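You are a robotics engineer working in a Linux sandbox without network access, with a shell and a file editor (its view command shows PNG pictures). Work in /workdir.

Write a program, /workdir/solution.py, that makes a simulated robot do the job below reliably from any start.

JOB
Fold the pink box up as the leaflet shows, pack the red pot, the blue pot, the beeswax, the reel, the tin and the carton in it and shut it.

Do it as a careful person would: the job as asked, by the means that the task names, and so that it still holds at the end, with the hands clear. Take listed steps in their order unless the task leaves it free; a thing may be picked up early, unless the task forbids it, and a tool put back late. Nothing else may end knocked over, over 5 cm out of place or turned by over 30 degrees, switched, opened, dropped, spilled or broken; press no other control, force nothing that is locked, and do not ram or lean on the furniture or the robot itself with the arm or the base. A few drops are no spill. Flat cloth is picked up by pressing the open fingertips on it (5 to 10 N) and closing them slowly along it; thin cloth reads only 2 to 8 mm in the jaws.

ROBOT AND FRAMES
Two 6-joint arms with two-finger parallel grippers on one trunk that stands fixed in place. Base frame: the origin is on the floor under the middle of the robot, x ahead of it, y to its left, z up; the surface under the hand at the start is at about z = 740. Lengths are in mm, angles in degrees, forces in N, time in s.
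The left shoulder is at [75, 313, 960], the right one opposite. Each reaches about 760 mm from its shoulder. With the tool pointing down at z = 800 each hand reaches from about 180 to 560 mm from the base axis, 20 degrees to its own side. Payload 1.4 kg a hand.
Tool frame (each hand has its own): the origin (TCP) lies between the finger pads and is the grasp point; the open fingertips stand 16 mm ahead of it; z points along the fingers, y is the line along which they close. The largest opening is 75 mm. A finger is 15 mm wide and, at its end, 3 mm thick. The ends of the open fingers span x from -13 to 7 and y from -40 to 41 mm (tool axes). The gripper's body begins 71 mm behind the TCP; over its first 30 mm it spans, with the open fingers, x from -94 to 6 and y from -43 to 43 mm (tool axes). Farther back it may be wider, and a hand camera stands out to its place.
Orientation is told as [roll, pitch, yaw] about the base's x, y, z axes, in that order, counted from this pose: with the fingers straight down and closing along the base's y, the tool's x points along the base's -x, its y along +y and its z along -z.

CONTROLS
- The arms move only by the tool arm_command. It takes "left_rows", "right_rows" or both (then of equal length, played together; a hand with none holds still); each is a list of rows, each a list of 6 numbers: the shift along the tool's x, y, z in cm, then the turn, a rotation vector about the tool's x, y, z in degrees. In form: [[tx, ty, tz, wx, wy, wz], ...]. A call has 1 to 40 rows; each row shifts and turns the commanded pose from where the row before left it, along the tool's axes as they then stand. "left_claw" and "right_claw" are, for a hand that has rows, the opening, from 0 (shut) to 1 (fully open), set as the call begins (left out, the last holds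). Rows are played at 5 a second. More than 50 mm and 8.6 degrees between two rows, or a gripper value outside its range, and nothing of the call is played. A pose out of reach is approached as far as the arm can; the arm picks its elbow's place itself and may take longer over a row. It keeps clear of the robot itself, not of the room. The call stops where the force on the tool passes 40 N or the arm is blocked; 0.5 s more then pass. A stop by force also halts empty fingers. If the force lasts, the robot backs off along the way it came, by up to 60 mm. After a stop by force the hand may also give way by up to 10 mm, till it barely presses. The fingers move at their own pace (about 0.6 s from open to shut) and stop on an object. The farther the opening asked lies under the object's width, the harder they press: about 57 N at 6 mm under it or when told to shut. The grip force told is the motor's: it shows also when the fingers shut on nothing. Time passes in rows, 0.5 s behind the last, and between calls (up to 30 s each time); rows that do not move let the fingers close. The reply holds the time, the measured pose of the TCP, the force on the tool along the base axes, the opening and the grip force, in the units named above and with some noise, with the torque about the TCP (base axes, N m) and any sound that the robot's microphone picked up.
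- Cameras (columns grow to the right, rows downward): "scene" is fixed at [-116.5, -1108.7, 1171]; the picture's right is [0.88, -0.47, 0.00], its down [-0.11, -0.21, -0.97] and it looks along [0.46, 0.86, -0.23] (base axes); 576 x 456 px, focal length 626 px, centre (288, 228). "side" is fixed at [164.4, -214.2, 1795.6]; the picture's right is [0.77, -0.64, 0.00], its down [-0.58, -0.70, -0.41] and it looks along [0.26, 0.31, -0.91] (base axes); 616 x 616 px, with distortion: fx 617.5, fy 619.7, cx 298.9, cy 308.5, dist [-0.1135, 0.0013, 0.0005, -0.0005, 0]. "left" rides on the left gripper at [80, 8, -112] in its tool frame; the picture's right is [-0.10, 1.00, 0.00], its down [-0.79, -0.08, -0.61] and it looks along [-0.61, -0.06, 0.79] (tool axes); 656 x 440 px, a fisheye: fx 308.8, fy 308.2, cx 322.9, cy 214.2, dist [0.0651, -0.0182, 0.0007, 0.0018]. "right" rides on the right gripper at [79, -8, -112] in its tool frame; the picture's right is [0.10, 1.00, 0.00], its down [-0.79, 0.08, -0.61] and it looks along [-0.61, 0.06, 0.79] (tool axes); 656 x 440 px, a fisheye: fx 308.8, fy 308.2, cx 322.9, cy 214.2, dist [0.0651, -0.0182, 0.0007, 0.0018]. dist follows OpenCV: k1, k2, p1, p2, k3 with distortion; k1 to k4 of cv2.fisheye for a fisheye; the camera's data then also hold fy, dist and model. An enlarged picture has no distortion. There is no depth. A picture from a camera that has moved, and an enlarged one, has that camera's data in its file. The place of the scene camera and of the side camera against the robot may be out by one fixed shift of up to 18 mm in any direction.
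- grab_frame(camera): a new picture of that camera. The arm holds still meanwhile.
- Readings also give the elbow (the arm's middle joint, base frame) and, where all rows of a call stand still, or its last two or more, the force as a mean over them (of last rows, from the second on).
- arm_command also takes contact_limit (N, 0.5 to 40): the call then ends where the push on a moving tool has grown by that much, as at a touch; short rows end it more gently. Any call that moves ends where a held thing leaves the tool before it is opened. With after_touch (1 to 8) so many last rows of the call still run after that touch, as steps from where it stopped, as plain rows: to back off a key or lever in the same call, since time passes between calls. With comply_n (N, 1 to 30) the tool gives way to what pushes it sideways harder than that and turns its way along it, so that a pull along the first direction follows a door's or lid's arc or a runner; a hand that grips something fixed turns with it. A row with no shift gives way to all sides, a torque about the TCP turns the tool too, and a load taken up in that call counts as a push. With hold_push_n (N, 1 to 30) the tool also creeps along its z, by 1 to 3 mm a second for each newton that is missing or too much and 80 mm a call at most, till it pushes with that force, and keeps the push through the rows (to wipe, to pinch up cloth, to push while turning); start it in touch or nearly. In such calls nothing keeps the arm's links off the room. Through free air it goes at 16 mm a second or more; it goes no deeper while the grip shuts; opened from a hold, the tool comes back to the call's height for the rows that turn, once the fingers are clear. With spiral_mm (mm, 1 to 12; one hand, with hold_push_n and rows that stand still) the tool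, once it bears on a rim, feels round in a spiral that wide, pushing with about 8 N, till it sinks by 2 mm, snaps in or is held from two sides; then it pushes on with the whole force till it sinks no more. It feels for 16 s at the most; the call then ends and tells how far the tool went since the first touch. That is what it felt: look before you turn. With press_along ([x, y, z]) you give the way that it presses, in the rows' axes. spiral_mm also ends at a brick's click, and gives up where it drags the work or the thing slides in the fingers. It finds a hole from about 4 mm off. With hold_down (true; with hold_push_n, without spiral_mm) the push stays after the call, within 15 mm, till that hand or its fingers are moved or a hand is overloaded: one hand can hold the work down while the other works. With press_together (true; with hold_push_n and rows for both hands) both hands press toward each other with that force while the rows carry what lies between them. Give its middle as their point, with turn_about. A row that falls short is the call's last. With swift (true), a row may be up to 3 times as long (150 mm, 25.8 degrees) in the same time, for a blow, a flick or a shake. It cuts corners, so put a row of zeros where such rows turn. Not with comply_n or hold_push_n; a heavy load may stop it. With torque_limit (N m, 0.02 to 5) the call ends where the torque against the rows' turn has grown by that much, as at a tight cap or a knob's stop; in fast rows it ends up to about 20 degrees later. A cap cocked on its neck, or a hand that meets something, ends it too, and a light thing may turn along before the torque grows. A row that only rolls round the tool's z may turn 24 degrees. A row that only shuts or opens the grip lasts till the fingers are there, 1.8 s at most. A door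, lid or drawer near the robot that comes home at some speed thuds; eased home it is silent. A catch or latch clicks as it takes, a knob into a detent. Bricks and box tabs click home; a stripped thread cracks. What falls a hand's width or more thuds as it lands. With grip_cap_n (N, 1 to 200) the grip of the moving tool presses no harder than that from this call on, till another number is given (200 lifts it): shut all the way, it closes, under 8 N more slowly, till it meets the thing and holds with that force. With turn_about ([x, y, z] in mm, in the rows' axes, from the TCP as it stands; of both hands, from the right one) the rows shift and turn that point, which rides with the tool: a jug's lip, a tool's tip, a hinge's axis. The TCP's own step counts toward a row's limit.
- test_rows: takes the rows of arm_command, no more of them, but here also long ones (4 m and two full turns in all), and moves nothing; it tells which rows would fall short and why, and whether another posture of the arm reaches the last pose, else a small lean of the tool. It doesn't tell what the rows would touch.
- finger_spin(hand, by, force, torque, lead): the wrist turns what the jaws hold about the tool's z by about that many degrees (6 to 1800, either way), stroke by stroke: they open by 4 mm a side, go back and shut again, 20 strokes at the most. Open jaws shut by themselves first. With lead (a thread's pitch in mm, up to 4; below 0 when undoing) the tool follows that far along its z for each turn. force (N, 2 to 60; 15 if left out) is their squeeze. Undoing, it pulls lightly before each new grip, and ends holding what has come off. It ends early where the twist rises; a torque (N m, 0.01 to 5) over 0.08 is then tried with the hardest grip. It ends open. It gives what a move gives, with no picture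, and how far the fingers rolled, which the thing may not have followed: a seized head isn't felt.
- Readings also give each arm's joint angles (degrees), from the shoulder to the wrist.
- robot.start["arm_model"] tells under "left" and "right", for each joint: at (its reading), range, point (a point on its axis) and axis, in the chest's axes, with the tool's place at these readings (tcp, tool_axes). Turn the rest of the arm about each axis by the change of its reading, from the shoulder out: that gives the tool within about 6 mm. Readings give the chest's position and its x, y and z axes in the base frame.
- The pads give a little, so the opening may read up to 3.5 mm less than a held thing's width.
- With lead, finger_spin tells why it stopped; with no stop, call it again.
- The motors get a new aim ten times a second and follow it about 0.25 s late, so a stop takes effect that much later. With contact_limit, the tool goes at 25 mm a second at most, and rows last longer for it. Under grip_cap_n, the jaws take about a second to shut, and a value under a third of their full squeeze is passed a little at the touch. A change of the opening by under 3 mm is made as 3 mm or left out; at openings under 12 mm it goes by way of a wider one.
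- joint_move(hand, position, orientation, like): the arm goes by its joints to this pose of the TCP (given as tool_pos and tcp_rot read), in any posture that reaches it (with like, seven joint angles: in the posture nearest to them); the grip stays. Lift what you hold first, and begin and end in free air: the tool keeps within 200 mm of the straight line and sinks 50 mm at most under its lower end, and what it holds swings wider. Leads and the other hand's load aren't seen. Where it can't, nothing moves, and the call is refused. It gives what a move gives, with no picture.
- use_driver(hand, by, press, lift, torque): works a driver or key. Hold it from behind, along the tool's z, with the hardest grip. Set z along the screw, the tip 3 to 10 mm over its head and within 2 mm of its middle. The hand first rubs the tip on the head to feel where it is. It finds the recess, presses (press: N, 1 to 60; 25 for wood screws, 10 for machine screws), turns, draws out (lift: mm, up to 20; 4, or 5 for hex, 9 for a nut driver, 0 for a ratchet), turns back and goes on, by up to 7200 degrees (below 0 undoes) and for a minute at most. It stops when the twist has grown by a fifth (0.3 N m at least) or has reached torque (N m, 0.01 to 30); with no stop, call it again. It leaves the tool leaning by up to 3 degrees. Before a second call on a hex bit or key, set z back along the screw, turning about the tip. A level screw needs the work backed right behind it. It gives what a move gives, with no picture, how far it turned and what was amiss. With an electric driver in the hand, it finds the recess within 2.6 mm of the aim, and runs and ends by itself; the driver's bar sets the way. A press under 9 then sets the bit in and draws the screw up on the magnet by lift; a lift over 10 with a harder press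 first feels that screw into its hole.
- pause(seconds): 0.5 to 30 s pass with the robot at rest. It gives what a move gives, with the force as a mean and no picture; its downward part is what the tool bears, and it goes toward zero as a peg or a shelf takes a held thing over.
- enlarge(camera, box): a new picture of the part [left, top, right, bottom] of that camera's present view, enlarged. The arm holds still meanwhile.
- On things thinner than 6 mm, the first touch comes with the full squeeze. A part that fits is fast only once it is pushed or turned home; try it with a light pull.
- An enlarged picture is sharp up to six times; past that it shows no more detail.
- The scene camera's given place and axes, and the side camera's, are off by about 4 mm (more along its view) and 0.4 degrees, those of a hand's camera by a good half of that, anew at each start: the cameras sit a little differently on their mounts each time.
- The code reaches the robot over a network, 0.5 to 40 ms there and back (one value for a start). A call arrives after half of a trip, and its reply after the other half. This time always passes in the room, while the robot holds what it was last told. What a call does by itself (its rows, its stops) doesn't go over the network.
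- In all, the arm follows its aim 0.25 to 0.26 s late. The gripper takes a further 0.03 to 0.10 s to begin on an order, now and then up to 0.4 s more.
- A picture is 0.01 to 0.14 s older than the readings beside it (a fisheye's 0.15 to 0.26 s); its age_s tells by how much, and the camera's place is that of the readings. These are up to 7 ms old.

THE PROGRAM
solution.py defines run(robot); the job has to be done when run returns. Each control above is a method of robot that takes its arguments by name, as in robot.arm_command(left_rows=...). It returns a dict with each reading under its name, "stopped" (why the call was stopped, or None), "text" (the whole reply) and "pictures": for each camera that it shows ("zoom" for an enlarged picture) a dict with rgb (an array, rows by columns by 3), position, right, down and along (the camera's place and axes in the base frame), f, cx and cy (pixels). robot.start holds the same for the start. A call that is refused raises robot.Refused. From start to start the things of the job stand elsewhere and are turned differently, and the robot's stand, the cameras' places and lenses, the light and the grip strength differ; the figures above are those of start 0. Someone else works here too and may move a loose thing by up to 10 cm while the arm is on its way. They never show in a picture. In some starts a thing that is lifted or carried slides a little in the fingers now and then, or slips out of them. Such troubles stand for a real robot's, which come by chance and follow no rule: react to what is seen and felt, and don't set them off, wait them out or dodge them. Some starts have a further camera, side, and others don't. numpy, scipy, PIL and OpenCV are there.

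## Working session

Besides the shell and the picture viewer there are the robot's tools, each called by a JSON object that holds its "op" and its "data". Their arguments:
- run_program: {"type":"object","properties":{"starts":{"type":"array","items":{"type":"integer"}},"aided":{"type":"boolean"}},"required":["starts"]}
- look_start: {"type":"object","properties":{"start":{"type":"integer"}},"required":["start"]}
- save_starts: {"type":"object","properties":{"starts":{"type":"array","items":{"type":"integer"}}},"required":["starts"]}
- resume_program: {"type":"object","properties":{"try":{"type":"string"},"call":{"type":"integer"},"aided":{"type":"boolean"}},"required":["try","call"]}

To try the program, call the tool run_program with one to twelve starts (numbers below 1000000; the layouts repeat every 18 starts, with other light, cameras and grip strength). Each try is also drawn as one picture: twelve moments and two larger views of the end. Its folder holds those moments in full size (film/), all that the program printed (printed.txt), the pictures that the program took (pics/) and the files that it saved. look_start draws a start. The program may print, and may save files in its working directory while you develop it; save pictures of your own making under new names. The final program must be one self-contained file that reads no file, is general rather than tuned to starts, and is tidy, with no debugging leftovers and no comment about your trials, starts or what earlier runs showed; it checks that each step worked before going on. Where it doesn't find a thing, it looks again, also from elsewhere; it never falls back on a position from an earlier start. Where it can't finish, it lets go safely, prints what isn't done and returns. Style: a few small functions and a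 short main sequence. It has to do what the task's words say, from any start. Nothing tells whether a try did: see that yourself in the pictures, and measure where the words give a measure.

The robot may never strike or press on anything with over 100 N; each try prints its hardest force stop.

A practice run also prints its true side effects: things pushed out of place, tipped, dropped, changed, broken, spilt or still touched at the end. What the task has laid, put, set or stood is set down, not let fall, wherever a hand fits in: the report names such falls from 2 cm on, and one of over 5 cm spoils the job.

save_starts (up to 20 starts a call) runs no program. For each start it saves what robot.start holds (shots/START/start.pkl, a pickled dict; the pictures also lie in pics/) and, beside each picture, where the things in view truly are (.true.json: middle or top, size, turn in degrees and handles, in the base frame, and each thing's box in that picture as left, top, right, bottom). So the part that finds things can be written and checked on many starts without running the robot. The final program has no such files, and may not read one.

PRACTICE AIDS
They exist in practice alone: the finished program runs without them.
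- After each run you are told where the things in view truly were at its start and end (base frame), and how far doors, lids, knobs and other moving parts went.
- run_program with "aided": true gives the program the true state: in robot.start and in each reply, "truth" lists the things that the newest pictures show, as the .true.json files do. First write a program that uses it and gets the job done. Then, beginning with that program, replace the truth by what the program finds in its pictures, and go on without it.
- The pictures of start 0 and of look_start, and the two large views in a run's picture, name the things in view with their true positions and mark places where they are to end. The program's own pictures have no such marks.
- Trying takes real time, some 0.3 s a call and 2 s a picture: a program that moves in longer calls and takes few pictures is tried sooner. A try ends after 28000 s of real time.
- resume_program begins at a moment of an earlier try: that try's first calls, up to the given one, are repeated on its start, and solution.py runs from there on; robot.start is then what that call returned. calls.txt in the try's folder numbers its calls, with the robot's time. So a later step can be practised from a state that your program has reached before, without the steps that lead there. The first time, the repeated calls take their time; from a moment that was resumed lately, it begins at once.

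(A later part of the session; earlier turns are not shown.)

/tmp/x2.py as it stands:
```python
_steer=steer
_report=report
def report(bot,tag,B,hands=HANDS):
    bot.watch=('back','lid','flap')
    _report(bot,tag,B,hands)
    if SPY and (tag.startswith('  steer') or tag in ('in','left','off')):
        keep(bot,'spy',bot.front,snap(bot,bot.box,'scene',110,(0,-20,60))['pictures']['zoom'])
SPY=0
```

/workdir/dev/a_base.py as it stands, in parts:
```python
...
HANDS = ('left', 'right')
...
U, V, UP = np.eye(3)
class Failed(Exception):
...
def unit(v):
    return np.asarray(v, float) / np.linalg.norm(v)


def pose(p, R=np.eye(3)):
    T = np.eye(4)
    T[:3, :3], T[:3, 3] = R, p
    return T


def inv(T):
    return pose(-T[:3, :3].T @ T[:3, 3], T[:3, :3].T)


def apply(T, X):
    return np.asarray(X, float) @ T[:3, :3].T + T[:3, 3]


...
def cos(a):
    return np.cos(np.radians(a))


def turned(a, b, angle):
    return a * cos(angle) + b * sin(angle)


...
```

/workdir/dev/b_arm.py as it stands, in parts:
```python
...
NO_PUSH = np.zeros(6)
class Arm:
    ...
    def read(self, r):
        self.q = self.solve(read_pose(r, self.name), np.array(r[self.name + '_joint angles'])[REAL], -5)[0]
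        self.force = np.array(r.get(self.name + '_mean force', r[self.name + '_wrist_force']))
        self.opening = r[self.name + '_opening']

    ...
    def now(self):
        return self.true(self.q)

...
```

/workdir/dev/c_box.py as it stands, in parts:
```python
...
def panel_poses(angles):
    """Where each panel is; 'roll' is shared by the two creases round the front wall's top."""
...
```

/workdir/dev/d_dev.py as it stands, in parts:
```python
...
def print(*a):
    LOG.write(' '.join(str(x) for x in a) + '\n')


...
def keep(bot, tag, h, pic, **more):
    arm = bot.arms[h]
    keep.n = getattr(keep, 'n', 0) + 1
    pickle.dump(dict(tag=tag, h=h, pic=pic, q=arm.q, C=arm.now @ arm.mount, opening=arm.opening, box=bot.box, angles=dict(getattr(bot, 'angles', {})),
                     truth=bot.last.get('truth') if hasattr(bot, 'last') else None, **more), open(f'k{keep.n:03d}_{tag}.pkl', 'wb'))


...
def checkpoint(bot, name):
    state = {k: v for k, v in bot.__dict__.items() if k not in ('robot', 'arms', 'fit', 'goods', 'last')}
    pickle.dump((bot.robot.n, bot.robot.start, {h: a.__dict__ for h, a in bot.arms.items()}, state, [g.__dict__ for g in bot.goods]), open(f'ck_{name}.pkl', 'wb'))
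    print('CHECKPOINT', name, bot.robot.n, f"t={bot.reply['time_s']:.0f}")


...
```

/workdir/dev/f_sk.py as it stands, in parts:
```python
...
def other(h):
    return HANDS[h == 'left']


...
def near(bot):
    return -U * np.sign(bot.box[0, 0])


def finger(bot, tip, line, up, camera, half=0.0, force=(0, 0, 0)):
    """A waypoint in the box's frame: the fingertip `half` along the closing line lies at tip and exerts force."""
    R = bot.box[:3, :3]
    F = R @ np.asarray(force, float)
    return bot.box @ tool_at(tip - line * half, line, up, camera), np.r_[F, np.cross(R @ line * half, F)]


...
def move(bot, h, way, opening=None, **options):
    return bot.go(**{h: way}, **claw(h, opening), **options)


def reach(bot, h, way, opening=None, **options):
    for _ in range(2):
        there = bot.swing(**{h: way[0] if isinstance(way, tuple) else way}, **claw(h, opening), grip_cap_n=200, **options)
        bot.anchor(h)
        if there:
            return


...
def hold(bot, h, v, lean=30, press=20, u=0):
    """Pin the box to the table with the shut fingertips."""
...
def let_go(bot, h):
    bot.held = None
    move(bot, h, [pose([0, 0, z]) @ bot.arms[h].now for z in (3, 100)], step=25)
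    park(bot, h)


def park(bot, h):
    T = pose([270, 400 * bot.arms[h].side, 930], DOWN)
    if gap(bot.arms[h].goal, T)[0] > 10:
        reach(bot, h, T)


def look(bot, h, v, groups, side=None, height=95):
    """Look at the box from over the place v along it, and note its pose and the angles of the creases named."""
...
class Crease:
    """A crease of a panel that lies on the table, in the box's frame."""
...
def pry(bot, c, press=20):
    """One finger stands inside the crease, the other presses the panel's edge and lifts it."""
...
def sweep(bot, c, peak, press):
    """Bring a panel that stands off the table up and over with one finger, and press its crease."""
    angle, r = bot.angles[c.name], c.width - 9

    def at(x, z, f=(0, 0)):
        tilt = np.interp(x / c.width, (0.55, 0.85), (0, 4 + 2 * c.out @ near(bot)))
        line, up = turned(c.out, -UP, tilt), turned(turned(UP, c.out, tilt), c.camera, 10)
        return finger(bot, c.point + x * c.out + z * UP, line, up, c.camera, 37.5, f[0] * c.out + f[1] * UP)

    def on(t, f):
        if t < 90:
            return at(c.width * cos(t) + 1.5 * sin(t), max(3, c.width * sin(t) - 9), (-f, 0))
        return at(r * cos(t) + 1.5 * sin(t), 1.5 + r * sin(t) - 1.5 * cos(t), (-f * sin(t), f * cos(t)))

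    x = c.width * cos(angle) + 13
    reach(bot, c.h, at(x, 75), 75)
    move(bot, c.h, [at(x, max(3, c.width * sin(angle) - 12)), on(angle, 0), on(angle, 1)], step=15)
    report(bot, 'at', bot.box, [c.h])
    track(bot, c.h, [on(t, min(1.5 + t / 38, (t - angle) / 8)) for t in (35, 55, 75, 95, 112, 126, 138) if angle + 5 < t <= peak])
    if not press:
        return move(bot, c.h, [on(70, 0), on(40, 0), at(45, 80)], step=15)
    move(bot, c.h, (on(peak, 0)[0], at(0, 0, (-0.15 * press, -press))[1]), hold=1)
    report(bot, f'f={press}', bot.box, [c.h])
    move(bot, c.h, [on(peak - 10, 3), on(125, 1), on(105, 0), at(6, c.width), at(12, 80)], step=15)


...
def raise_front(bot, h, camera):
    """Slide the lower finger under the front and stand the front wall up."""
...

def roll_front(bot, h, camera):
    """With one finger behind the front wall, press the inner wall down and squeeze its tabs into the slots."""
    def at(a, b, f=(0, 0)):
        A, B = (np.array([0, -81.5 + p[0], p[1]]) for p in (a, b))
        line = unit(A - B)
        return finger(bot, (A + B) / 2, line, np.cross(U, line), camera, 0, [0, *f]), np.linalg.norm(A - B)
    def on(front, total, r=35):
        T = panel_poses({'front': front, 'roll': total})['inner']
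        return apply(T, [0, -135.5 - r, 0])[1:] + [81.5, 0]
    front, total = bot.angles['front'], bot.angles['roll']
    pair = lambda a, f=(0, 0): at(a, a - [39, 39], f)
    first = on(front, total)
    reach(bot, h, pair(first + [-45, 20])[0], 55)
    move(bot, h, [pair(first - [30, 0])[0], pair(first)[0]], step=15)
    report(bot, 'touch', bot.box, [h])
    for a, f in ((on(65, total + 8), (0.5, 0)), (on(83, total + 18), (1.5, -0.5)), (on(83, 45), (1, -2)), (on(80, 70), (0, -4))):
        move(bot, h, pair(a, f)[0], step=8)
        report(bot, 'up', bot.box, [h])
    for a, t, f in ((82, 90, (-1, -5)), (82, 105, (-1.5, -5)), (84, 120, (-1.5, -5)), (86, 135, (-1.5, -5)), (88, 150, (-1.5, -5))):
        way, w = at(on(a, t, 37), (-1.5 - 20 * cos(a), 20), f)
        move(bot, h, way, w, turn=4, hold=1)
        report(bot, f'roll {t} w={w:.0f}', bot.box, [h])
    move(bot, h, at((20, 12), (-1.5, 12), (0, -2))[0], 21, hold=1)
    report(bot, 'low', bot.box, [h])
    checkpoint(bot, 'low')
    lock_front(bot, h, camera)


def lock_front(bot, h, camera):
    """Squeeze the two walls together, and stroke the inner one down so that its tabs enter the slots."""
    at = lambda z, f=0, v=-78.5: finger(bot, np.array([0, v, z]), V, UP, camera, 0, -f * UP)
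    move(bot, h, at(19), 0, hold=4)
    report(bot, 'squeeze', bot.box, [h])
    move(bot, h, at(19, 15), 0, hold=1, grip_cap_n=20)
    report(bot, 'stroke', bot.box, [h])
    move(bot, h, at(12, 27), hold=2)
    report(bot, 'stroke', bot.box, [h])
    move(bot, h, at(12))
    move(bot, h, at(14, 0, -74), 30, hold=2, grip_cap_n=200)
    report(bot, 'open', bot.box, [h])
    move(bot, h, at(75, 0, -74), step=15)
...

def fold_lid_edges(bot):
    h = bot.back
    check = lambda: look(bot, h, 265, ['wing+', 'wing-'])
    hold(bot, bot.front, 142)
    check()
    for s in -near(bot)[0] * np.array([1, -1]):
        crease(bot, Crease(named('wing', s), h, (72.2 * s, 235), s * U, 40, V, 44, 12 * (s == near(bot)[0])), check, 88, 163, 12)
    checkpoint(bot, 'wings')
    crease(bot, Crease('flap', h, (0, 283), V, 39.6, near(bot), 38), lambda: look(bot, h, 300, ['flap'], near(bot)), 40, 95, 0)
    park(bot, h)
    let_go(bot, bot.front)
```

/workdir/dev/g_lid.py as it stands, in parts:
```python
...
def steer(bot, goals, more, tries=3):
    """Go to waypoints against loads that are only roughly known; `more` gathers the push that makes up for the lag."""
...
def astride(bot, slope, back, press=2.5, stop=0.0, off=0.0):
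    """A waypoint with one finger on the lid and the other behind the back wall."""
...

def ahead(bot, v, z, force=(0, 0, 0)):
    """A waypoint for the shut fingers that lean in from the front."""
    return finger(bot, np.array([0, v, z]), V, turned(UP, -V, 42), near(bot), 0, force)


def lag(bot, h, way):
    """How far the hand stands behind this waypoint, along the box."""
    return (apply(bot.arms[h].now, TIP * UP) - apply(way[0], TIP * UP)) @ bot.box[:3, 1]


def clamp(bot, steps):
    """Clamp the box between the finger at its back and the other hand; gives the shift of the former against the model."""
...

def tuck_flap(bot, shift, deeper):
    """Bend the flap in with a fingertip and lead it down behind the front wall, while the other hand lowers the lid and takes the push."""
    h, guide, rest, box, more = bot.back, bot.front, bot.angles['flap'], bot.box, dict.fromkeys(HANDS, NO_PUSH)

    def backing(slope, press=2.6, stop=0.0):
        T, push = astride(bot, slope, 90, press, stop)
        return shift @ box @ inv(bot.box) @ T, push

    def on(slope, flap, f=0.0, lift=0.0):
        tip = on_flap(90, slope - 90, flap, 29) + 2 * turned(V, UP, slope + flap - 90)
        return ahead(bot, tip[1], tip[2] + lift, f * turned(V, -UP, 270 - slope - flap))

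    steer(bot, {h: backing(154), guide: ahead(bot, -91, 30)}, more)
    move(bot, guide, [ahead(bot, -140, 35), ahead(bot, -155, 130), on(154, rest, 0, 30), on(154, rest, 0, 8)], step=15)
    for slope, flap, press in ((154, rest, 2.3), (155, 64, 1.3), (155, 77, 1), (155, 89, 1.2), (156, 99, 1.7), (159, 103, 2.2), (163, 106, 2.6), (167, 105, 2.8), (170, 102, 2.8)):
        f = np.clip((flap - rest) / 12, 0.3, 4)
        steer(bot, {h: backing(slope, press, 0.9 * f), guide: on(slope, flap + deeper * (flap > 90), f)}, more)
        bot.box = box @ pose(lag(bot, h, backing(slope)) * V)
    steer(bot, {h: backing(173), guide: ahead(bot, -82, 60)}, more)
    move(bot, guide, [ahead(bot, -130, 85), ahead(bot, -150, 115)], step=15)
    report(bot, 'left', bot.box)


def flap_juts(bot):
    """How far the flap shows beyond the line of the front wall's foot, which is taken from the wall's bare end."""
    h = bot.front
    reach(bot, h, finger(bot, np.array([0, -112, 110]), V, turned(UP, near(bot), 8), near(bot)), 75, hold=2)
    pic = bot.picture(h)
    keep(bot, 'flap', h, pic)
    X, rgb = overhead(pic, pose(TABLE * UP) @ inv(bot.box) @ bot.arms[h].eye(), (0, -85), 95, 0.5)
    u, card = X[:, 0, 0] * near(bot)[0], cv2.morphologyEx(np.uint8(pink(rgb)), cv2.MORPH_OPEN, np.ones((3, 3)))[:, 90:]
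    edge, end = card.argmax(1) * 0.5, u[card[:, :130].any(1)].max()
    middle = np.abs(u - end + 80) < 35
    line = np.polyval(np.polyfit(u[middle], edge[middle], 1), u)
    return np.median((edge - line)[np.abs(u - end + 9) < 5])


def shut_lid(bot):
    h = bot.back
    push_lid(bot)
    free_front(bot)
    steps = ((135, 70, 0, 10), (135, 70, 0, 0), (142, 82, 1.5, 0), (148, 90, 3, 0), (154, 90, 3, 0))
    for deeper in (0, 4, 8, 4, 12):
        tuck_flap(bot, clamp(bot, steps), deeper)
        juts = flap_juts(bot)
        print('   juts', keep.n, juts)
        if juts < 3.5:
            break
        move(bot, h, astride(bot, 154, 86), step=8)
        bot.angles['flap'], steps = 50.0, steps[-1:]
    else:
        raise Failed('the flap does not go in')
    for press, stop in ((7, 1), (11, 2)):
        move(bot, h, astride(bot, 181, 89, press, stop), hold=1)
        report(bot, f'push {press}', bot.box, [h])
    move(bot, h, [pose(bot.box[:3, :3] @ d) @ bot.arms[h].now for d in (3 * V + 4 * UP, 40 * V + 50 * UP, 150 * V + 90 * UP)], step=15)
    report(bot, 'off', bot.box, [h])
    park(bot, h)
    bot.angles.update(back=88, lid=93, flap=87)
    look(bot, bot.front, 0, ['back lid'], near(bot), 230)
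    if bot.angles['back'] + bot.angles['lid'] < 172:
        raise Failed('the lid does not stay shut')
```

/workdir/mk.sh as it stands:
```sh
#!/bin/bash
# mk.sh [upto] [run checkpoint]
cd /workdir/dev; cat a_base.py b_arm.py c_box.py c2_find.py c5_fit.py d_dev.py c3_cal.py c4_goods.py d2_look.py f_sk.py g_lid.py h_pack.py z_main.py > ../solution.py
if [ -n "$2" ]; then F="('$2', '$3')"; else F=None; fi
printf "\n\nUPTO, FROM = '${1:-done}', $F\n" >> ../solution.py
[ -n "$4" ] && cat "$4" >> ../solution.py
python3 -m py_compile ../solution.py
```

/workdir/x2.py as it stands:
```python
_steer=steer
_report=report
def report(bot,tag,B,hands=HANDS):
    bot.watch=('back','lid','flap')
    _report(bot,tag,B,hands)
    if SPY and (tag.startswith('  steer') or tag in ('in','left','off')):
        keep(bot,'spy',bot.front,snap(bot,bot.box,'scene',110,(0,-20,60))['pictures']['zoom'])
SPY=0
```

View /workdir/runs/080_start16/film.png

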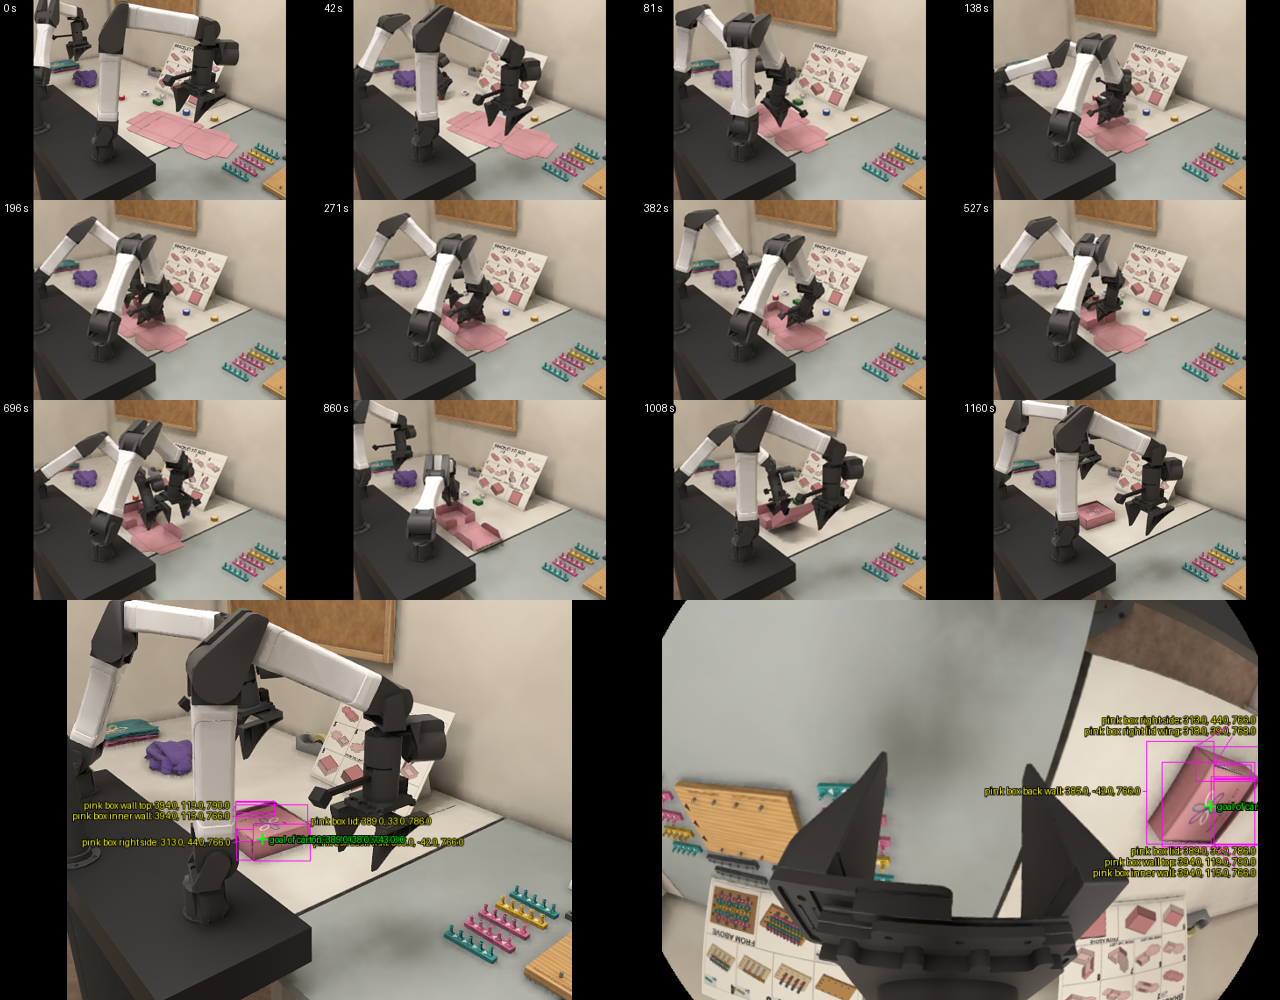

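```bash
cd /workdir; python3 - <<'EOF'
import re
p='dev/g_lid.py'; s=open(p).read()
a=s.index('def ahead('); b=s.index('def lag(')
s=s[:a]+'''def ahead(bot, v, z, force=(0, 0, 0), lean=42):
    """A waypoint for the shut fingers that lean in from the front."""
    return finger(bot, np.array([0, v, z]), V, turned(UP, -V, lean), near(bot), 0, force)


'''+s[b:]
a=s.index('def tuck_flap('); b=s.index('def flap_juts(')
s=s[:a]+'''def tuck_flap(bot, shift, deeper):
    """Bend the flap in with the back of a finger and let it slide down behind the front wall, while the other hand lowers the lid and takes the push."""
    h, guide, box, more = bot.back, bot.front, bot.box, dict.fromkeys(HANDS, NO_PUSH)

    def backing(slope, stop=0.0):
        T, push = astride(bot, slope, 90, 2.6, stop)
        return shift @ box @ inv(bot.box) @ T, push

    steer(bot, {h: backing(154), guide: ahead(bot, -91, 30)}, more)
    move(bot, guide, [ahead(bot, -135, 35), ahead(bot, -125, 84, lean=8)], step=15)
    for slope, v, z, lean, f in ((154, -108, 82, 8, 0), (155, -97, 75, 8, 1), (155, -88, 68, 10, 2), (156, -78, 61, 15, 2.5), (157, -69, 56, 24, 3),
                                 (161, -69, 55, 30, 3), (165, -70, 55, 35, 3), (169, -72, 55, 40, 3)):
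        steer(bot, {h: backing(slope, 0.9 * f), guide: ahead(bot, v + deeper * (v > -75), z, f * V, lean)}, more)
        bot.box = box @ pose(lag(bot, h, backing(slope)) * V)
    steer(bot, {h: backing(173), guide: ahead(bot, -82, 60)}, more)
    move(bot, guide, [ahead(bot, -130, 85), ahead(bot, -150, 115)], step=15)
    report(bot, 'left', bot.box)


'''+s[b:]
s=s.replace("for deeper in (0, 4, 8, 4, 12):","for deeper in (0, 2, 4, 0):")
s=s.replace("        bot.angles['flap'], steps = 50.0, steps[-1:]\n","        steps = steps[-1:]\n")
open(p,'w').write(s)

p='dev/f_sk.py'; s=open(p).read()
a=s.index('def roll_front('); b=s.index('def fold_lid_edges(')
s=s[:a]+'''def roll_front(bot, h, camera):
    """With one finger behind the front wall, press the inner wall down with the other."""
    def at(a, b, f=(0, 0)):
        A, B = (np.array([0, -81.5 + p[0], p[1]]) for p in (a, b))
        line = unit(A - B)
        return finger(bot, (A + B) / 2, line, np.cross(U, line), camera, 0, [0, *f]), np.linalg.norm(A - B)

    def on(front, total, r=35):
        T = panel_poses({'front': front, 'roll': total})['inner']
        return apply(T, [0, -135.5 - r, 0])[1:] + [81.5, 0]

    front, total = bot.angles['front'], bot.angles['roll']
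    pair = lambda a, f=(0, 0): at(a, a - [39, 39], f)[0]
    wall = lambda a: np.array([-1.5 - 20 * cos(a), 20])
    if total < 80:
        first = on(front, total)
        reach(bot, h, pair(first + [-45, 20]), 55)
        move(bot, h, [pair(first - [30, 0]), pair(first)], step=15)
        steps = ((65, total + 8, (0.5, 0)), (83, total + 18, (1.5, -0.5)), (83, 45, (1, -2)), (80, 70, (0, -4)))
        move(bot, h, [pair(on(a, t), f) for a, t, f in steps], step=8)
        report(bot, 'up', bot.box, [h])
    else:
        (T, _), w = at(on(front, total, 37) + [6, 8], wall(front) - [8, 0])
        reach(bot, h, T @ pose(-70 * UP), w)
        move(bot, h, T, step=15)
    for a, t in ((82, 90), (82, 105), (84, 120), (86, 135), (88, 150)):
        if t > min(total, 140):
            way, w = at(on(a, t, 37), wall(a), (-1.5, -5))
            move(bot, h, way, w, turn=4, hold=1)
            report(bot, f'roll {t} w={w:.0f}', bot.box, [h])
    move(bot, h, at((20, 16), (-1.5, 16), (0, -2))[0], 21, hold=1)
    report(bot, 'low', bot.box, [h])


def lock_front(bot, h, camera, clicks):
    """Squeeze the two walls together, and stroke the inner one down with a light grip till its tabs click into the slots."""
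    at = lambda z, f=0, v=-78.5: finger(bot, np.array([0, v, z]), V, UP, camera, 0, -f * UP)
    for cap in (7, 9, 6, 12):
        move(bot, h, at(32, -2, -76), 20, grip_cap_n=200)
        move(bot, h, at(30), 0, hold=4)
        report(bot, 'squeeze', bot.box, [h])
        move(bot, h, at(30), 0, hold=4, grip_cap_n=5)
        move(bot, h, [at(27, 8), at(12, 2 * cap + 2)], 0, step=4, hold=2, grip_cap_n=cap)
        report(bot, 'stroke', bot.box, [h])
        move(bot, h, at(14))
        if bot.clicks >= clicks:
            break
    move(bot, h, at(14, 0, -74), 30, hold=2, grip_cap_n=200)
    report(bot, 'open', bot.box, [h])
    move(bot, h, at(75, 0, -74), step=15)


def seat_front(bot, h):
    """Press on the top of the rolled wall till its tabs are home."""
    on = lambda z, f=0: finger(bot, np.array([0, -75, z]), U, UP, -V, 0, -f * UP)
    reach(bot, h, on(75), 60)
    move(bot, h, [on(58), on(53), on(48), on(48, 22)], hold=2, step=10)
    report(bot, 'seated', bot.box, [h])
    move(bot, h, [on(52), on(90)])


def fold_front(bot):
    h, clicks, roll = bot.front, bot.clicks + 2, 29
    if not bot.held: hold(bot, bot.back, 36, 20)
    raised = False
    for _ in range(12):
        look(bot, h, -120, ['front roll'], near(bot))
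        front, total = bot.angles['front'], bot.angles['front'] + bot.angles['roll']
        if front > 80 and (bot.clicks >= clicks or total > 260):
            bot.angles['roll'] = 180.0
            park(bot, h)
            return let_go(bot, bot.back)
        if front > 30:
            checkpoint(bot, 'raised')
            roll_front(bot, h, near(bot))
            lock_front(bot, h, near(bot), clicks)
            if bot.clicks > clicks - 2:
                seat_front(bot, h)
        elif total > 25 or total > 6 and not raised:
            raise_front(bot, h, near(bot))
            raised = True
        else:
            pry(bot, Crease('roll', h, (0, -129.5), -V, 53.2, near(bot), roll), 18)
            roll, raised = min(roll + 3, 35), False
    raise Failed('the front wall is not locked')


'''+s[b:]
s=s.replace("lambda: look(bot, h, 300, ['flap'], near(bot)), 40, 95, 0)","lambda: look(bot, h, 300, ['flap'], near(bot)), 48, 112, 0)")
s=s.replace("        return move(bot, c.h, [on(70, 0), on(40, 0), at(45, 80)], step=15)","        return move(bot, c.h, [on(90, 0), on(70, 0), on(40, 0), at(45, 80)], step=15)")
open(p,'w').write(s)
EOF
./mk.sh done 080_start1 packed /tmp/x2.py; cat dev/h_pack.py
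```

```text
LEANS = (25, 32, 39, 46)
CARRY, SLIDE = 62.0, 12.0
PLATE = np.array([(190.0, y, z) for y in range(-420, 421, 20) for z in (845, 865, 885)])
OUTLINE = np.array([(*(a + t * (np.array(b) - a)), CARD / 2, i) for i, (_, _, _, outline, _) in enumerate(PANELS.values())
                    for a, b in zip(np.array(outline), outline[1:] + outline[:1]) for t in np.linspace(0, 1, 2 + int(np.linalg.norm(b - a) / 8))])


def outline(bot, box=None):
    return apply(bot.box if box is None else box, place(stack(bot.angles), OUTLINE[:, :3], OUTLINE[:, 3].astype(int)))


def distance(P, Q):
    return np.linalg.norm(np.atleast_2d(P)[:, None, :2] - Q[:, :2], axis=2).min(1)


def in_box(bot, spots):
    return apply(inv(bot.box), np.c_[np.atleast_2d(spots), np.zeros(len(np.atleast_2d(spots)))])[:, :2].T


def boxed(bot, good):
    return np.abs(in_box(bot, good.spot)).max() < 72


def obstacles(bot, good):
    points = np.vstack([PLATE, outline(bot)] + [g.hull() for g in bot.goods if g is not good])
    return points[points[:, 2] > TABLE + 8]


def clearance(points, T, opening):
    """How far the points stay from the hand's fingers, body and camera."""
    x, y, z = apply(inv(T), points).T
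    d = np.minimum(TIP - z, 100)
    hand = np.max([-d, x - 6.5, 0.76 * (-x - 5.5 - 0.85 * d), np.abs(y) - opening / 2 - np.maximum(3 + 0.13 * d, 0.4 * d - 4), -z - 200], 0)
    return min(hand.min(), np.sqrt((x - 86)**2 + (y / 1.3)**2 + (z + 120)**2).min() - 21)


class Clasp:
    """A way to hold a thing: by which hand, where its camera points and how far the hand leans that way."""

    def __init__(self, good, h, toward, lean):
        self.h, self.toward, self.lean = h, toward, lean
        self.width = 2 * good.half[int(abs(cos(toward - good.yaw)) > 0.7)]

    def at(self, spot, lift=0.0, back=0.0, toward=None):
        side = heading(self.toward if toward is None else toward)
        up = turned(UP, side, self.lean)
        tip = np.array([*spot, TABLE + lift + 10]) + up * (back - (7.5 - 5.5 * sin(self.lean)) / cos(self.lean))
        return tool_at(tip, np.cross(UP, side), up, side)

    def fits(self, bot, points, spot, toward, room):
        poses = [self.at(spot, lift, back, toward) for lift, back in ((0, 0), (CARRY, 0), (0, 45), (CARRY, 35))]
        return (np.linalg.norm(spot - bot.arms[self.h].points[0][:2]) < 535 + 200 * sin(self.lean)
                and all(clearance(points, T, self.width + room) > 3 for T in poses) and all(reaches(bot, self.h, T, 3.5) for T in poses))


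def homeward(bot, h, spot):
    return bearing(bot.arms[h].points[0][:2] - spot)


def clasps(bot, good, hands, leans=LEANS):
    points = obstacles(bot, good)
    for lean in leans:
        for h in sorted(hands, key=lambda h: h != bot.front):
            home = homeward(bot, h, good.spot)
            for toward in sorted(home + np.arange(-75, 76, 15) if good.round else good.yaw + np.arange(0, 360, 90), key=lambda t: -cos(t - home)):
                clasp = Clasp(good, h, toward, lean)
                if clasp.fits(bot, points, good.spot, toward, 20):
                    yield clasp


def berth(bot, good):
    """The free place in the box that is nearest to the thing's own."""
    places = good.place + np.mgrid[-70:71:2, -100:101:2].reshape(2, -1).T
    spots = apply(bot.box, np.c_[places, np.zeros(len(places))])[:, :2]
    cost = np.linalg.norm(places - good.place, axis=1) + 20 * np.maximum(np.abs(places - [0, 7]) + good.half - [62, 65], 0).sum(1)
    for g in bot.goods:
        if g is not good and boxed(bot, g):
            cost += 10 * np.maximum(good.half[1] + 5 - g.beyond(spots - SLIDE * bot.box[:2, 1] - g.spot, g.yaw), 0)
    return spots[cost.argmin()]


def into_box(bot, good):
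    """The clasp, spot and heading that take the thing straight to its place in the box, or None."""
    if in_box(bot, good.spot)[1, 0] < 35 or boxed(bot, good):
        for clasp in clasps(bot, good, [bot.front], LEANS[:1]):
            if clasp.width == 2 * good.half[0]:
                return clasp, berth(bot, good), bearing(-bot.box[:, 1])


def onto_table(bot, good, barred):
    """The clasp, free spot and heading that bring the thing nearest to the front of the box."""
    points, (u, v) = obstacles(bot, good), in_box(bot, bot.spots)
    free = (bot.room > 36) & ~barred & (distance(bot.spots, np.array([g.spot for g in bot.goods if g is not good])) > 72)
    free &= (distance(bot.spots, points) > 44) & ((np.abs(u) > 80) | (np.abs(v - 120) > 210))
    order = [i for i in np.argsort(np.linalg.norm(bot.spots - apply(bot.home, [0, -135, 0])[:2], axis=1)) if free[i]]
    for clasp in clasps(bot, good, bot.hands):
        for spot in bot.spots[order]:
            home = homeward(bot, clasp.h, spot)
            ways = home + np.array([0, 30, -30, 60, -60])
            if not good.round:
                ways = sorted(ways, key=lambda t: abs(cos(homeward(bot, bot.front, spot) - good.yaw - t + clasp.toward)))
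            for toward in ways:
                if clasp.fits(bot, points, spot, toward, 12):
                    return clasp, spot, toward


def survey(bot, wanted):
    """Look over the table, from one place after another, till the wanted things are found."""
    for stance in SURVEYS:
        stand(bot, stance, left_claw=1, right_claw=1)
        views = [(bot.picture(h), arm.eye()) for h, arm in bot.arms.items()]
        keep(bot, 'survey', 'left', views[0][0]), keep(bot, 'survey', 'right', views[1][0])
        wanted = [g for g in sorted(wanted, key=lambda g: g.name == 'tin') if not spot_good(bot, g, views, (520, 0), 420, 2.5)]
        if bot.spots is None:
            maps = [bare_table(bot, *view) for view in views]
            bot.spots, bot.room = maps[0][0], np.maximum(maps[0][1], maps[1][1])
        if not wanted:
            return
    raise Failed(f'the {wanted[0].name} is not to be seen')


def sight_good(bot, good, clasp):
    """Look at the thing from over it; True if it lies where it was thought to."""
    h, arm, spot, yaw = clasp.h, bot.arms[clasp.h], good.spot, good.yaw
    park(bot, other(h))
    for lift, back in ((90, 35), (55, 35), (40, 110)):
        T = clasp.at(spot, lift, back)
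        if reaches(bot, h, T, 3.5):
            reach(bot, h, T, 75, hold=1)
            views = [(bot.picture(h), arm.eye())]
            keep(bot, 'item', h, views[0][0], name=good.name)
            if spot_good(bot, good, views, spot, 130, 1.5, CARD * boxed(bot, good)):
                return np.linalg.norm(good.spot - spot) < 12 and (good.round or abs(sin(good.yaw - yaw)) < 0.2)
    survey(bot, [good])
    return False


def carry(bot, good, clasp, goal, toward, floor):
    """Take the thing up and set it down at goal, or back where it lay if that place is blocked; True if it stayed in the fingers."""
    h, arm, origin = clasp.h, bot.arms[clasp.h], (good.spot, clasp.toward, CARD * boxed(bot, good))
    holding = lambda: abs(arm.opening + 1 - clasp.width) < 6
    at = lambda z, back=0: clasp.at(spot, level + z, back, way)
    spot, way, level = origin
    move(bot, h, at(10, 45), clasp.width + 20, step=25)
    if move(bot, h, [at(0, 25), at(0)], step=12, hold=1) and gap(arm.now, at(0))[0] < 8:
        move(bot, h, at(0), 0, hold=5, grip_cap_n=25)
    report(bot, f'took {good.name} {h} {clasp.toward:.0f} {clasp.lean}', bot.box, [h])
    via = [clasp.at(apply(bot.box, [0, -10, 0])[:2], CARRY, 0, toward)] * bool(floor)
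    for place in ((goal, toward, floor), origin):
        up = at(CARRY - level)
        spot, way, level = place
        short = pose(-SLIDE * bot.box[:3, 1] * bool(level))
        for leg, step in (([up], 20), (via + [short @ at(CARRY - level)], 25), ([short @ at(12), short @ at(3), at(0)], 8)):
            if holding():
                move(bot, h, leg, step=step, hold=1)
                good.spot = apply(arm.now @ inv(clasp.at((0, 0), level)), TABLE * UP)[:2]
        if not holding() or gap(arm.now, at(0))[0] < 15:
            break
    done = holding()
    report(bot, f'down {done}', bot.box, [h])
    move(bot, h, arm.goal, max(arm.opening, clasp.width) + 9, hold=2, grip_cap_n=200)
    move(bot, h, [at(CARRY, back) for back in (0, 35)] if done else pose([0, 0, max(0, TABLE + 90 - arm.goal[2, 3])]) @ arm.goal, step=20)
    good.yaw += way - clasp.toward
    return done


def draw_in(bot, good):
    """Slide a thing that can't be taken where it lies toward the nearer arm, under a fingertip."""
    h = min(bot.hands, key=lambda h: np.linalg.norm(good.spot - bot.arms[h].points[0][:2]))
    clasp, home = Clasp(good, h, homeward(bot, h, good.spot), LEANS[-1]), heading(homeward(bot, h, good.spot))
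    lean = np.interp(np.linalg.norm(good.spot - bot.arms[h].points[0][:2]), (560, 700), (20, 57))
    up, side = turned(UP, home, lean), np.cross(home, UP) * bot.arms[h].side
    at = lambda s, z, f=0: (tool_at(np.array([*good.spot, TABLE + good.height + 1 + z]) + s * home, np.cross(up, side), up, side), f * (0.3 * home * (s > 5) - UP))
    if sight_good(bot, good, clasp):
        move(bot, h, at(30, 45), 0, step=20)
        move(bot, h, [at(-4, 12), at(-4, 0), at(-4, 0, 5), at(6, 0, 5), at(32, 0, 5), at(32, 0), at(45, 45)], step=10)
        report(bot, 'drawn', bot.box, [h])
        good.spot = good.spot + 28 * home[:2]
        sight_good(bot, good, clasp)


def shift(bot, good, plan, floor=0.0):
    """Carry out a plan, unless a close look shows that the thing lies elsewhere."""
    if plan is None:
        return draw_in(bot, good)
    clasp, goal, toward = plan
    yaw = good.yaw
    if sight_good(bot, good, clasp):
        clasp.toward += 0 if good.round else (good.yaw - yaw + 90) % 180 - 90
        if clasp.fits(bot, obstacles(bot, good), good.spot, clasp.toward, 14) and not carry(bot, good, clasp, goal, toward, floor):
            sight_good(bot, good, clasp)


def in_the_way(bot, spots, reach):
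    """Whether things at these spots would meet the blank as it is slid home, or the hands as they fold it there."""
    u, v = apply(inv(bot.home), np.c_[spots, np.zeros(len(spots))]).T[:2]
    hit = np.any([(np.abs(u) < w + reach) & (v > a - reach) & (v < b + reach) for w, a, b in ((150, -150, 150), (135, 0, 290), (100, -300, 385))], 0)
    gaps = [distance(spots, outline(bot, blend(bot.box, bot.home, t))) for t in np.linspace(0, 1, 13)]
    return hit | (np.min(gaps, 0) < np.minimum(reach + 15, gaps[0] - 3))


def clear_table(bot):
    barred = in_the_way(bot, bot.spots, 30) | (distance(bot.spots, outline(bot)) < 45)
    for _ in range(16):
        stray = [g for g in bot.goods if in_the_way(bot, g.spot[None], g.half[0])[0]]
        if not stray:
            return
        plans = ((g, onto_table(bot, g, barred)) for g in stray)
        shift(bot, *next((p for p in plans if p[1]), (stray[0], None)))
    raise Failed('the table is not clear for folding')


def gather(bot):
    """Lay the things where the hand at the box's front gets at them once the lid stands."""
    u, v = in_box(bot, bot.spots)
    bot.room[(u * near(bot)[0] < 70) & (np.abs(u) < 125) & (np.abs(v + 15) < 165)] = 99
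    for _ in range(20):
        far = [g for g in bot.goods if not into_box(bot, g)]
        if not far:
            return
        plans = ((g, onto_table(bot, g, v > 30)) for g in far)
        shift(bot, *next((p for p in plans if p[1]), (far[0], None)))
    raise Failed('the things are not within reach of the box')


def pack(bot, good):
    """Put the thing in the box, and look whether it stands there in its place."""
    for attempt in range(8):
        plan = into_box(bot, good)
        if plan:
            shift(bot, good, plan, CARD)
        elif not boxed(bot, good):
            shift(bot, good, onto_table(bot, good, in_box(bot, bot.spots)[1] > 20))
        view = look(bot, bot.front, -20, ['back lid'])
        if boxed(bot, good) and not spot_good(bot, good, [view], good.spot, 60, 1.5, CARD):
            sight_good(bot, good, Clasp(good, bot.front, bearing(-bot.box[:, 1]), LEANS[0]))
        neat = np.linalg.norm(good.spot - berth(bot, good)) < 8 and (good.round or abs(sin(good.yaw - bearing(bot.box[:, 0]))) < 0.25)
        if boxed(bot, good) and (neat or attempt > 2 or not into_box(bot, good)):
            return
    raise Failed(f'the {good.name} is not in the box')
```

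{"op": "resume_program", "data": {"try": "080_start1", "call": 535, "aided": true}}

```text
start 1: the program ran to its end; ended at 1271 s after 157 calls; force stops 0; side effects: kit box back is still touched; kit box flap is still touched; picture: runs/084_start1/film.png
truly, at the start (base frame, mm): pink box middle [385.0, -34.0, 741.0], turned -15.0 degrees; red pot middle [639.0, 81.0, 751.0], turned -147.0 degrees; pink box inside top [386.0, -32.0, 743.0], turned -15.0 degrees; blue pot middle [632.0, -15.0, 751.0], turned 95.0 degrees; beeswax middle [605.0, -109.0, 749.0], turned 114.0 degrees; reel middle [597.0, 172.0, 750.0], turned -11.0 degrees; tin middle [530.0, -170.0, 749.0], turned 162.0 degrees; carton middle [640.0, -225.0, 750.0], turned 173.0 degrees; pink box left back ear middle [316.0, 94.0, 741.0], turned to 0.0 degrees (shut 90.0, open 0.0); pink box left lid wing middle [352.0, 192.0, 741.0], turned to 0.0 degrees (shut 90.0, open 0.0); pink box back wall middle [413.0, 68.0, 741.0], turned to -0.0 degrees (shut 90.0, open 0.0); pink box left side middle [288.0, -8.0, 741.0], turned to -0.0 degrees (shut 90.0, open 0.0); pink box lid middle [439.0, 165.0, 741.0], turned to 0.0 degrees (shut 90.0, open 0.0); pink box right back ear middle [510.0, 42.0, 741.0], turned to 0.0 degrees (shut 90.0, open 0.0); pink box lid flap middle [464.0, 258.0, 741.0], turned to 0.0 degrees (shut 90.0, open 0.0); pink box right lid wing middle [527.0, 145.0, 741.0], turned to 0.0 degrees (shut 90.0, open 0.0)
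truly, at the end (base frame, mm): pink box middle [373.0, -50.0, 741.0], turned -9.0 degrees; red pot middle [411.0, 0.0, 754.0], turned -161.0 degrees; pink box inside top [373.0, -48.0, 743.0], turned -9.0 degrees; blue pot middle [354.0, 10.0, 754.0], turned 149.0 degrees; beeswax middle [343.0, -30.0, 752.0], turned 175.0 degrees; reel middle [400.0, -45.0, 753.0], turned 76.0 degrees; tin middle [404.0, -94.0, 752.0], turned -132.0 degrees; carton middle [345.0, -78.0, 753.0], turned -9.0 degrees; pink box lid flap middle [362.0, -125.0, 847.0], turned to -29.6 degrees (shut 90.0, open 0.0); pink box back wall middle [385.0, 32.0, 766.0], turned to 86.4 degrees (shut 90.0, open 0.0); pink box lid middle [374.0, -39.0, 811.0], turned to 77.1 degrees (shut 90.0, open 0.0); pink box left back ear middle [335.0, 35.0, 766.0], turned to 89.7 degrees (shut 90.0, open 0.0); pink box right back ear middle [434.0, 20.0, 766.0], turned to 89.7 degrees (shut 90.0, open 0.0); pink box left lid wing middle [304.0, -37.0, 794.0], turned to 94.8 degrees (shut 90.0, open 0.0); pink box wall top middle [361.0, -128.0, 790.0], turned to 86.1 degrees (shut 90.0, open 0.0); pink box left side middle [297.0, -39.0, 766.0], turned to 89.4 degrees (shut 90.0, open 0.0)
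truly, parts that move: pink box left back ear turns from 90 (shut) to 0 (open) degrees: 0 at the start, -72.2 to 172.1 on the way, 89.7 at the end; pink box left lid wing turns from 90 (shut) to 0 (open) degrees: 0 at the start, 0 to 172 on the way, 94.8 at the end; pink box back wall turns from 90 (shut) to 0 (open) degrees: -0 at the start, -0.5 to 90.7 on the way, 86.4 at the end; pink box left side turns from 90 (shut) to 0 (open) degrees: -0 at the start, -0 to 160 on the way, 89.4 at the end; pink box lid turns from 90 (shut) to 0 (open) degrees: 0 at the start, -0.3 to 92.7 on the way, 77.1 at the end; pink box right back ear turns from 90 (shut) to 0 (open) degrees: 0 at the start, -30.1 to 172.1 on the way, 89.7 at the end; pink box lid flap turns from 90 (shut) to 0 (open) degrees: 0 at the start, -79.3 to 106.5 on the way, -29.6 at the end; pink box right lid wing turns from 90 (shut) to 0 (open) degrees: 0 at the start, 0 to 172 on the way, 93 at the end
```

```bash
cd /workdir; d=$(ls runs | tail -1); echo $d; cut -c1-220 runs/$d/log.txt | tail -n +7 | head -34
```

```text
084_start1
clamp l (0,45,61) d(0,-6,-0) e(-11,-3,-4) F(4,-5,-0) o75 r (-0,-86,29) d(-0,-1,-1) e(-5,7,-1) F(2,4,-1) o0 | [371, -38, 741, -8] back=90.6 lid=64.1
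  steer 2 l (1,44,59) d(1,-2,-2) e(-1,1,0) F(-0,-1,-2) o75 r (-2,-93,27) d(-2,-2,-3) e(-4,6,1) F(-1,-0,1) o0 | [372, -40, 741, -8] back=90.5 lid=65.9
  steer 2 l (1,45,58) d(1,-1,-3) e(0,-1,1) F(-3,1,-2) o75 r (0,-108,82) d(0,-0,0) e(-5,1,-9) F(-1,2,0) o0 | [372, -40, 741, -8] back=90.5 flap=43.7 lid=66.8
  steer 1 l (-0,47,59) d(-0,0,-2) e(3,2,5) F(-2,-1,0) o75 r (1,-98,74) d(1,-1,-1) e(-5,-2,-2) F(2,3,-1) o0 | [371, -40, 741, -8] back=89.7 flap=54.4 lid=67.7
  steer 2 l (-1,45,60) d(-1,-0,-0) e(2,3,5) F(-0,-3,-1) o75 r (-0,-89,66) d(0,-1,-2) e(-3,-2,-1) F(1,3,0) o0 | [371, -40, 741, -8] back=90.1 flap=75.0 lid=66.2
  steer 2 l (-1,44,63) d(-1,-2,3) e(3,1,-1) F(3,-4,-1) o75 r (-0,-74,61) d(-0,4,0) e(10,1,2) F(1,3,-1) o0 | [371, -40, 741, -8] back=89.6 flap=96.4 lid=66.0
  steer 2 l (-1,45,62) d(-1,-2,3) e(-1,3,-2) F(4,-3,-1) o75 r (1,-67,58) d(1,2,2) e(8,-2,2) F(-2,-0,1) o0 | [371, -40, 741, -8] back=89.9 flap=103.9 lid=66.4
  steer 2 l (-1,45,61) d(-1,-1,3) e(-5,6,1) F(3,-5,-6) o75 r (0,-73,54) d(0,-3,-1) e(-3,-3,-1) F(-1,1,2) o0 | [371, -40, 741, -8] back=90.6 flap=94.6 lid=68.1
  steer 2 l (-0,43,61) d(-1,-1,6) e(-5,4,4) F(3,-6,-10) o75 r (1,-73,50) d(1,-3,-5) e(-7,-2,-2) F(-1,3,3) o0 | [371, -42, 741, -7] back=90.6 flap=94.9 lid=69.6
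  steer 2 l (0,39,61) d(0,-3,9) e(-15,4,1) F(4,-6,-15) o75 r (0,-76,50) d(0,-4,-5) e(-9,0,-4) F(-1,4,2) o0 | [371, -46, 741, -8] back=90.6 flap=95.3 lid=70.0
  steer 2 l (0,39,63) d(0,-6,13) e(-20,5,2) F(4,-6,-17) o75 r (-1,-90,55) d(-1,-8,-5) e(-18,4,-4) F(-1,5,7) o0 | [370, -53, 741, -9] back=87.9 flap=75.0 lid=73.1
left l (1,37,42) d(1,-7,-9) e(-4,-1,-1) F(-0,-0,-11) o75 r (-1,-152,116) d(-1,-2,1) e(-1,-0,2) F(1,-1,1) o0 | [370, -52, 741, -9] back=87.4 bear+=89.4 bear-=89.4 flap=-32.1 lid=92.7
   juts 1 15.579286384556966
clamp l (-2,47,55) d(-2,-5,-6) e(-3,3,-4) F(1,-3,2) o75 r (0,-84,31) d(0,1,1) e(3,5,-1) F(1,3,-0) o0 | [370, -40, 742, -9] back=90.5 lid=70.1
  steer 2 l (1,45,56) d(1,-1,-4) e(2,-2,0) F(-2,0,-0) o75 r (0,-92,30) d(0,-1,0) e(1,2,-0) F(-1,-1,-0) o0 | [372, -44, 741, -9] back=89.0 lid=70.3
  steer 2 l (1,46,60) d(1,-0,-1) e(2,-1,1) F(-2,-0,-0) o75 r (-1,-108,81) d(-1,-0,-1) e(-1,3,-0) F(1,1,0) o0 | [371, -45, 741, -9] back=86.0 flap=0.3 lid=70.8
  steer 2 l (-4,49,59) d(-4,3,-1) e(6,10,1) F(2,-4,-0) o75 r (-1,-103,74) d(-1,-6,-1) e(-16,-1,-0) F(2,8,-2) o0 | [369, -41, 741, -7] back=84.9 flap=3.6 lid=73.2
  steer 2 l (-3,51,59) d(-3,8,-2) e(18,9,4) F(-1,-9,-3) o75 r (-2,-99,65) d(-2,-11,-3) e(-23,4,-1) F(-2,12,-3) o0 | [370, -34, 743, -8] back=85.3 flap=10.0 lid=75.6
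  steer 2 l (-3,46,58) d(-3,9,-1) e(13,9,2) F(6,-15,-4) o75 r (-3,-101,53) d(-3,-23,-8) e(-50,6,-5) F(-1,15,-1) o0 | [370, -33, 745, -8] back=85.5 flap=25.6 lid=76.9
  steer 2 l (-1,36,64) d(-1,0,4) e(-6,8,1) F(3,-14,-9) o75 r (-1,-88,44) d(-0,-21,-12) e(-45,-2,-6) F(-1,12,3) o0 | [372, -38, 741, -8] back=90.6 flap=72.7 lid=64.4
  steer 2 l (0,39,61) d(0,-4,4) e(-2,-2,5) F(5,-13,-10) o75 r (-1,-84,44) d(-1,-17,-11) e(-46,2,-11) F(-2,11,5) o0 | [372, -42, 742, -9] back=90.7 flap=69.9 lid=69.0
  steer 2 l (1,42,60) d(1,-5,5) e(-18,5,4) F(5,-14,-13) o75 r (-0,-82,45) d(-0,-14,-10) e(-36,-0,-9) F(-3,11,5) o0 | [372, -44, 741, -9] back=90.7 flap=63.9 lid=70.1
  steer 2 l (1,43,60) d(1,-4,8) e(-5,-0,7) F(3,-13,-18) o74 r (-0,-83,42) d(-0,-13,-13) e(-35,1,-9) F(-3,10,5) o0 | [372, -45, 741, -9] back=90.7 flap=58.0 lid=72.4
  steer 2 l (2,43,42) d(2,-2,-8) e(0,-3,7) F(4,-7,-8) o75 r (-3,-81,63) d(-3,1,3) e(5,4,3) F(-0,3,1) o0 | [372, -44, 741, -10] back=90.4 flap=-67.6 lid=90.4
left l (2,42,43) d(2,-3,-7) e(-1,-4,6) F(3,-6,-10) o75 r (-2,-151,116) d(-2,-1,1) e(0,-3,1) F(-0,-1,2) o0 | [373, -45, 741, -10] back=89.8 flap=-40.5 lid=90.1
   juts 2 10.254669556280405
clamp l (-1,47,55) d(-1,-5,-6) e(-2,2,-1) F(1,-4,2) o75 r (-1,-85,30) d(-1,1,-0) e(2,1,-2) F(1,4,1) o0 | [374, -44, 742, -9] back=90.5 lid=70.1
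  steer 2 l (2,44,56) d(2,-2,-4) e(2,-0,-0) F(-2,0,1) o75 r (-2,-93,29) d(-2,-2,-1) e(-2,4,1) F(2,1,0) o0 | [375, -48, 741, -9] back=89.3 lid=70.0
  steer 2 l (0,46,61) d(0,-0,0) e(1,-2,-0) F(-4,1,1) o75 r (2,-106,83) d(2,2,1) e(1,-4,-2) F(-0,0,-1) o0 | [374, -49, 741, -9] back=85.5 flap=-11.0 lid=70.4
  steer 2 l (-4,49,60) d(-4,3,-0) e(5,10,2) F(3,-3,0) o75 r (-0,-97,75) d(-0,0,-0) e(-2,-1,1) F(2,5,-2) o0 | [372, -44, 741, -8] back=85.3 flap=-30.5 lid=75.4
  steer 2 l (-2,44,60) d(-2,1,-0) e(3,5,2) F(3,-4,-0) o75 r (1,-83,68) d(1,5,0) e(9,-3,-1) F(-1,2,-1) o0 | [374, -46, 741, -8] back=86.2 flap=-70.0 lid=80.7
  steer 2 l (0,43,61) d(0,-2,1) e(-5,-0,-1) F(3,-5,0) o75 r (2,-79,59) d(2,-1,-2) e(-1,-3,-2) F(-1,2,-0) o0 | [375, -49, 741, -8] back=86.5 flap=-76.8 lid=83.6
  steer 2 l (0,45,60) d(0,-1,1) e(-3,-1,-1) F(3,-6,-1) o75 r (-0,-68,55) d(-0,-3,-1) e(-6,6,-5) F(-3,4,-2) o0 | [375, -48, 741, -9] back=86.6 flap=-79.1 lid=84.9
  steer 0 l (0,45,58) d(0,0,0) e(1,-2,6) F(4,-5,-2) o75 r (-0,-65,55) d(-0,0,-0) e(0,-5,4) F(-3,4,-1) o0 | [375, -46, 741, -9] back=86.6 flap=-73.2 lid=84.8
```

```bash
cd /workdir; python3 - <<'EOF'
p='dev/g_lid.py'; s=open(p).read()
a=s.index('def tuck_flap('); b=s.index('def flap_juts(')
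s=s[:a]+'''def tuck_flap(bot, shift, deeper):
    """Bend the flap in with the back of a finger and let it slide down behind the front wall, while the other hand lowers the lid and takes the push."""
    h, guide, box, more = bot.back, bot.front, bot.box, dict.fromkeys(HANDS, NO_PUSH)

    def backing(slope, stop=0.0):
        T, push = astride(bot, slope, 90, 2.6, stop)
        return shift @ box @ inv(bot.box) @ T, push

    steer(bot, {h: backing(154), guide: ahead(bot, -91, 30)}, more)
    move(bot, guide, [ahead(bot, -135, 35), ahead(bot, -125, 84, lean=6)], step=15)
    for slope, v, z, lean, f in ((154, -108, 82, 6, 0), (155, -97, 75, 6, 1), (155, -88, 70, 6, 2), (156, -78, 65, 8, 2.5), (157, -70, 62, 9, 3),
                                 (160, -70, 63, 10, 3), (163, -69, 63, 18, 3), (166, -70, 60, 30, 3), (169, -72, 57, 40, 3), (173, -82, 60, 42, 0)):
        steer(bot, {h: backing(slope, 0.9 * f), guide: ahead(bot, v + deeper * (v > -75), z, f * V, lean)}, more)
        bot.box = box @ pose(lag(bot, h, backing(slope)) * V)
        stuck = bot.arms[h].now[2, 3] > backing(slope)[0][2, 3] + 6.5
        if stuck:
            move(bot, h, backing(152), step=8)
            break
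    move(bot, guide, [ahead(bot, -130, 85), ahead(bot, -150, 115)], step=15)
    report(bot, 'left', bot.box)
    return not stuck


'''+s[b:]
s=s.replace('''        tuck_flap(bot, clamp(bot, steps), deeper)
        juts = flap_juts(bot)
        print('   juts', keep.n, juts)
        if juts < 3.5:
            break
''','''        if tuck_flap(bot, clamp(bot, steps), deeper) and flap_juts(bot) < 3.5:
            break
''')
s=s.replace("    return np.median((edge - line)[np.abs(u - end + 9) < 5])","    print('   juts', keep.n, np.median((edge - line)[np.abs(u - end + 9) < 5]))\n    return np.median((edge - line)[np.abs(u - end + 9) < 5])")
open(p,'w').write(s)
EOF
./mk.sh done 080_start1 packed /tmp/x2.py
```

```text
(no output)
```

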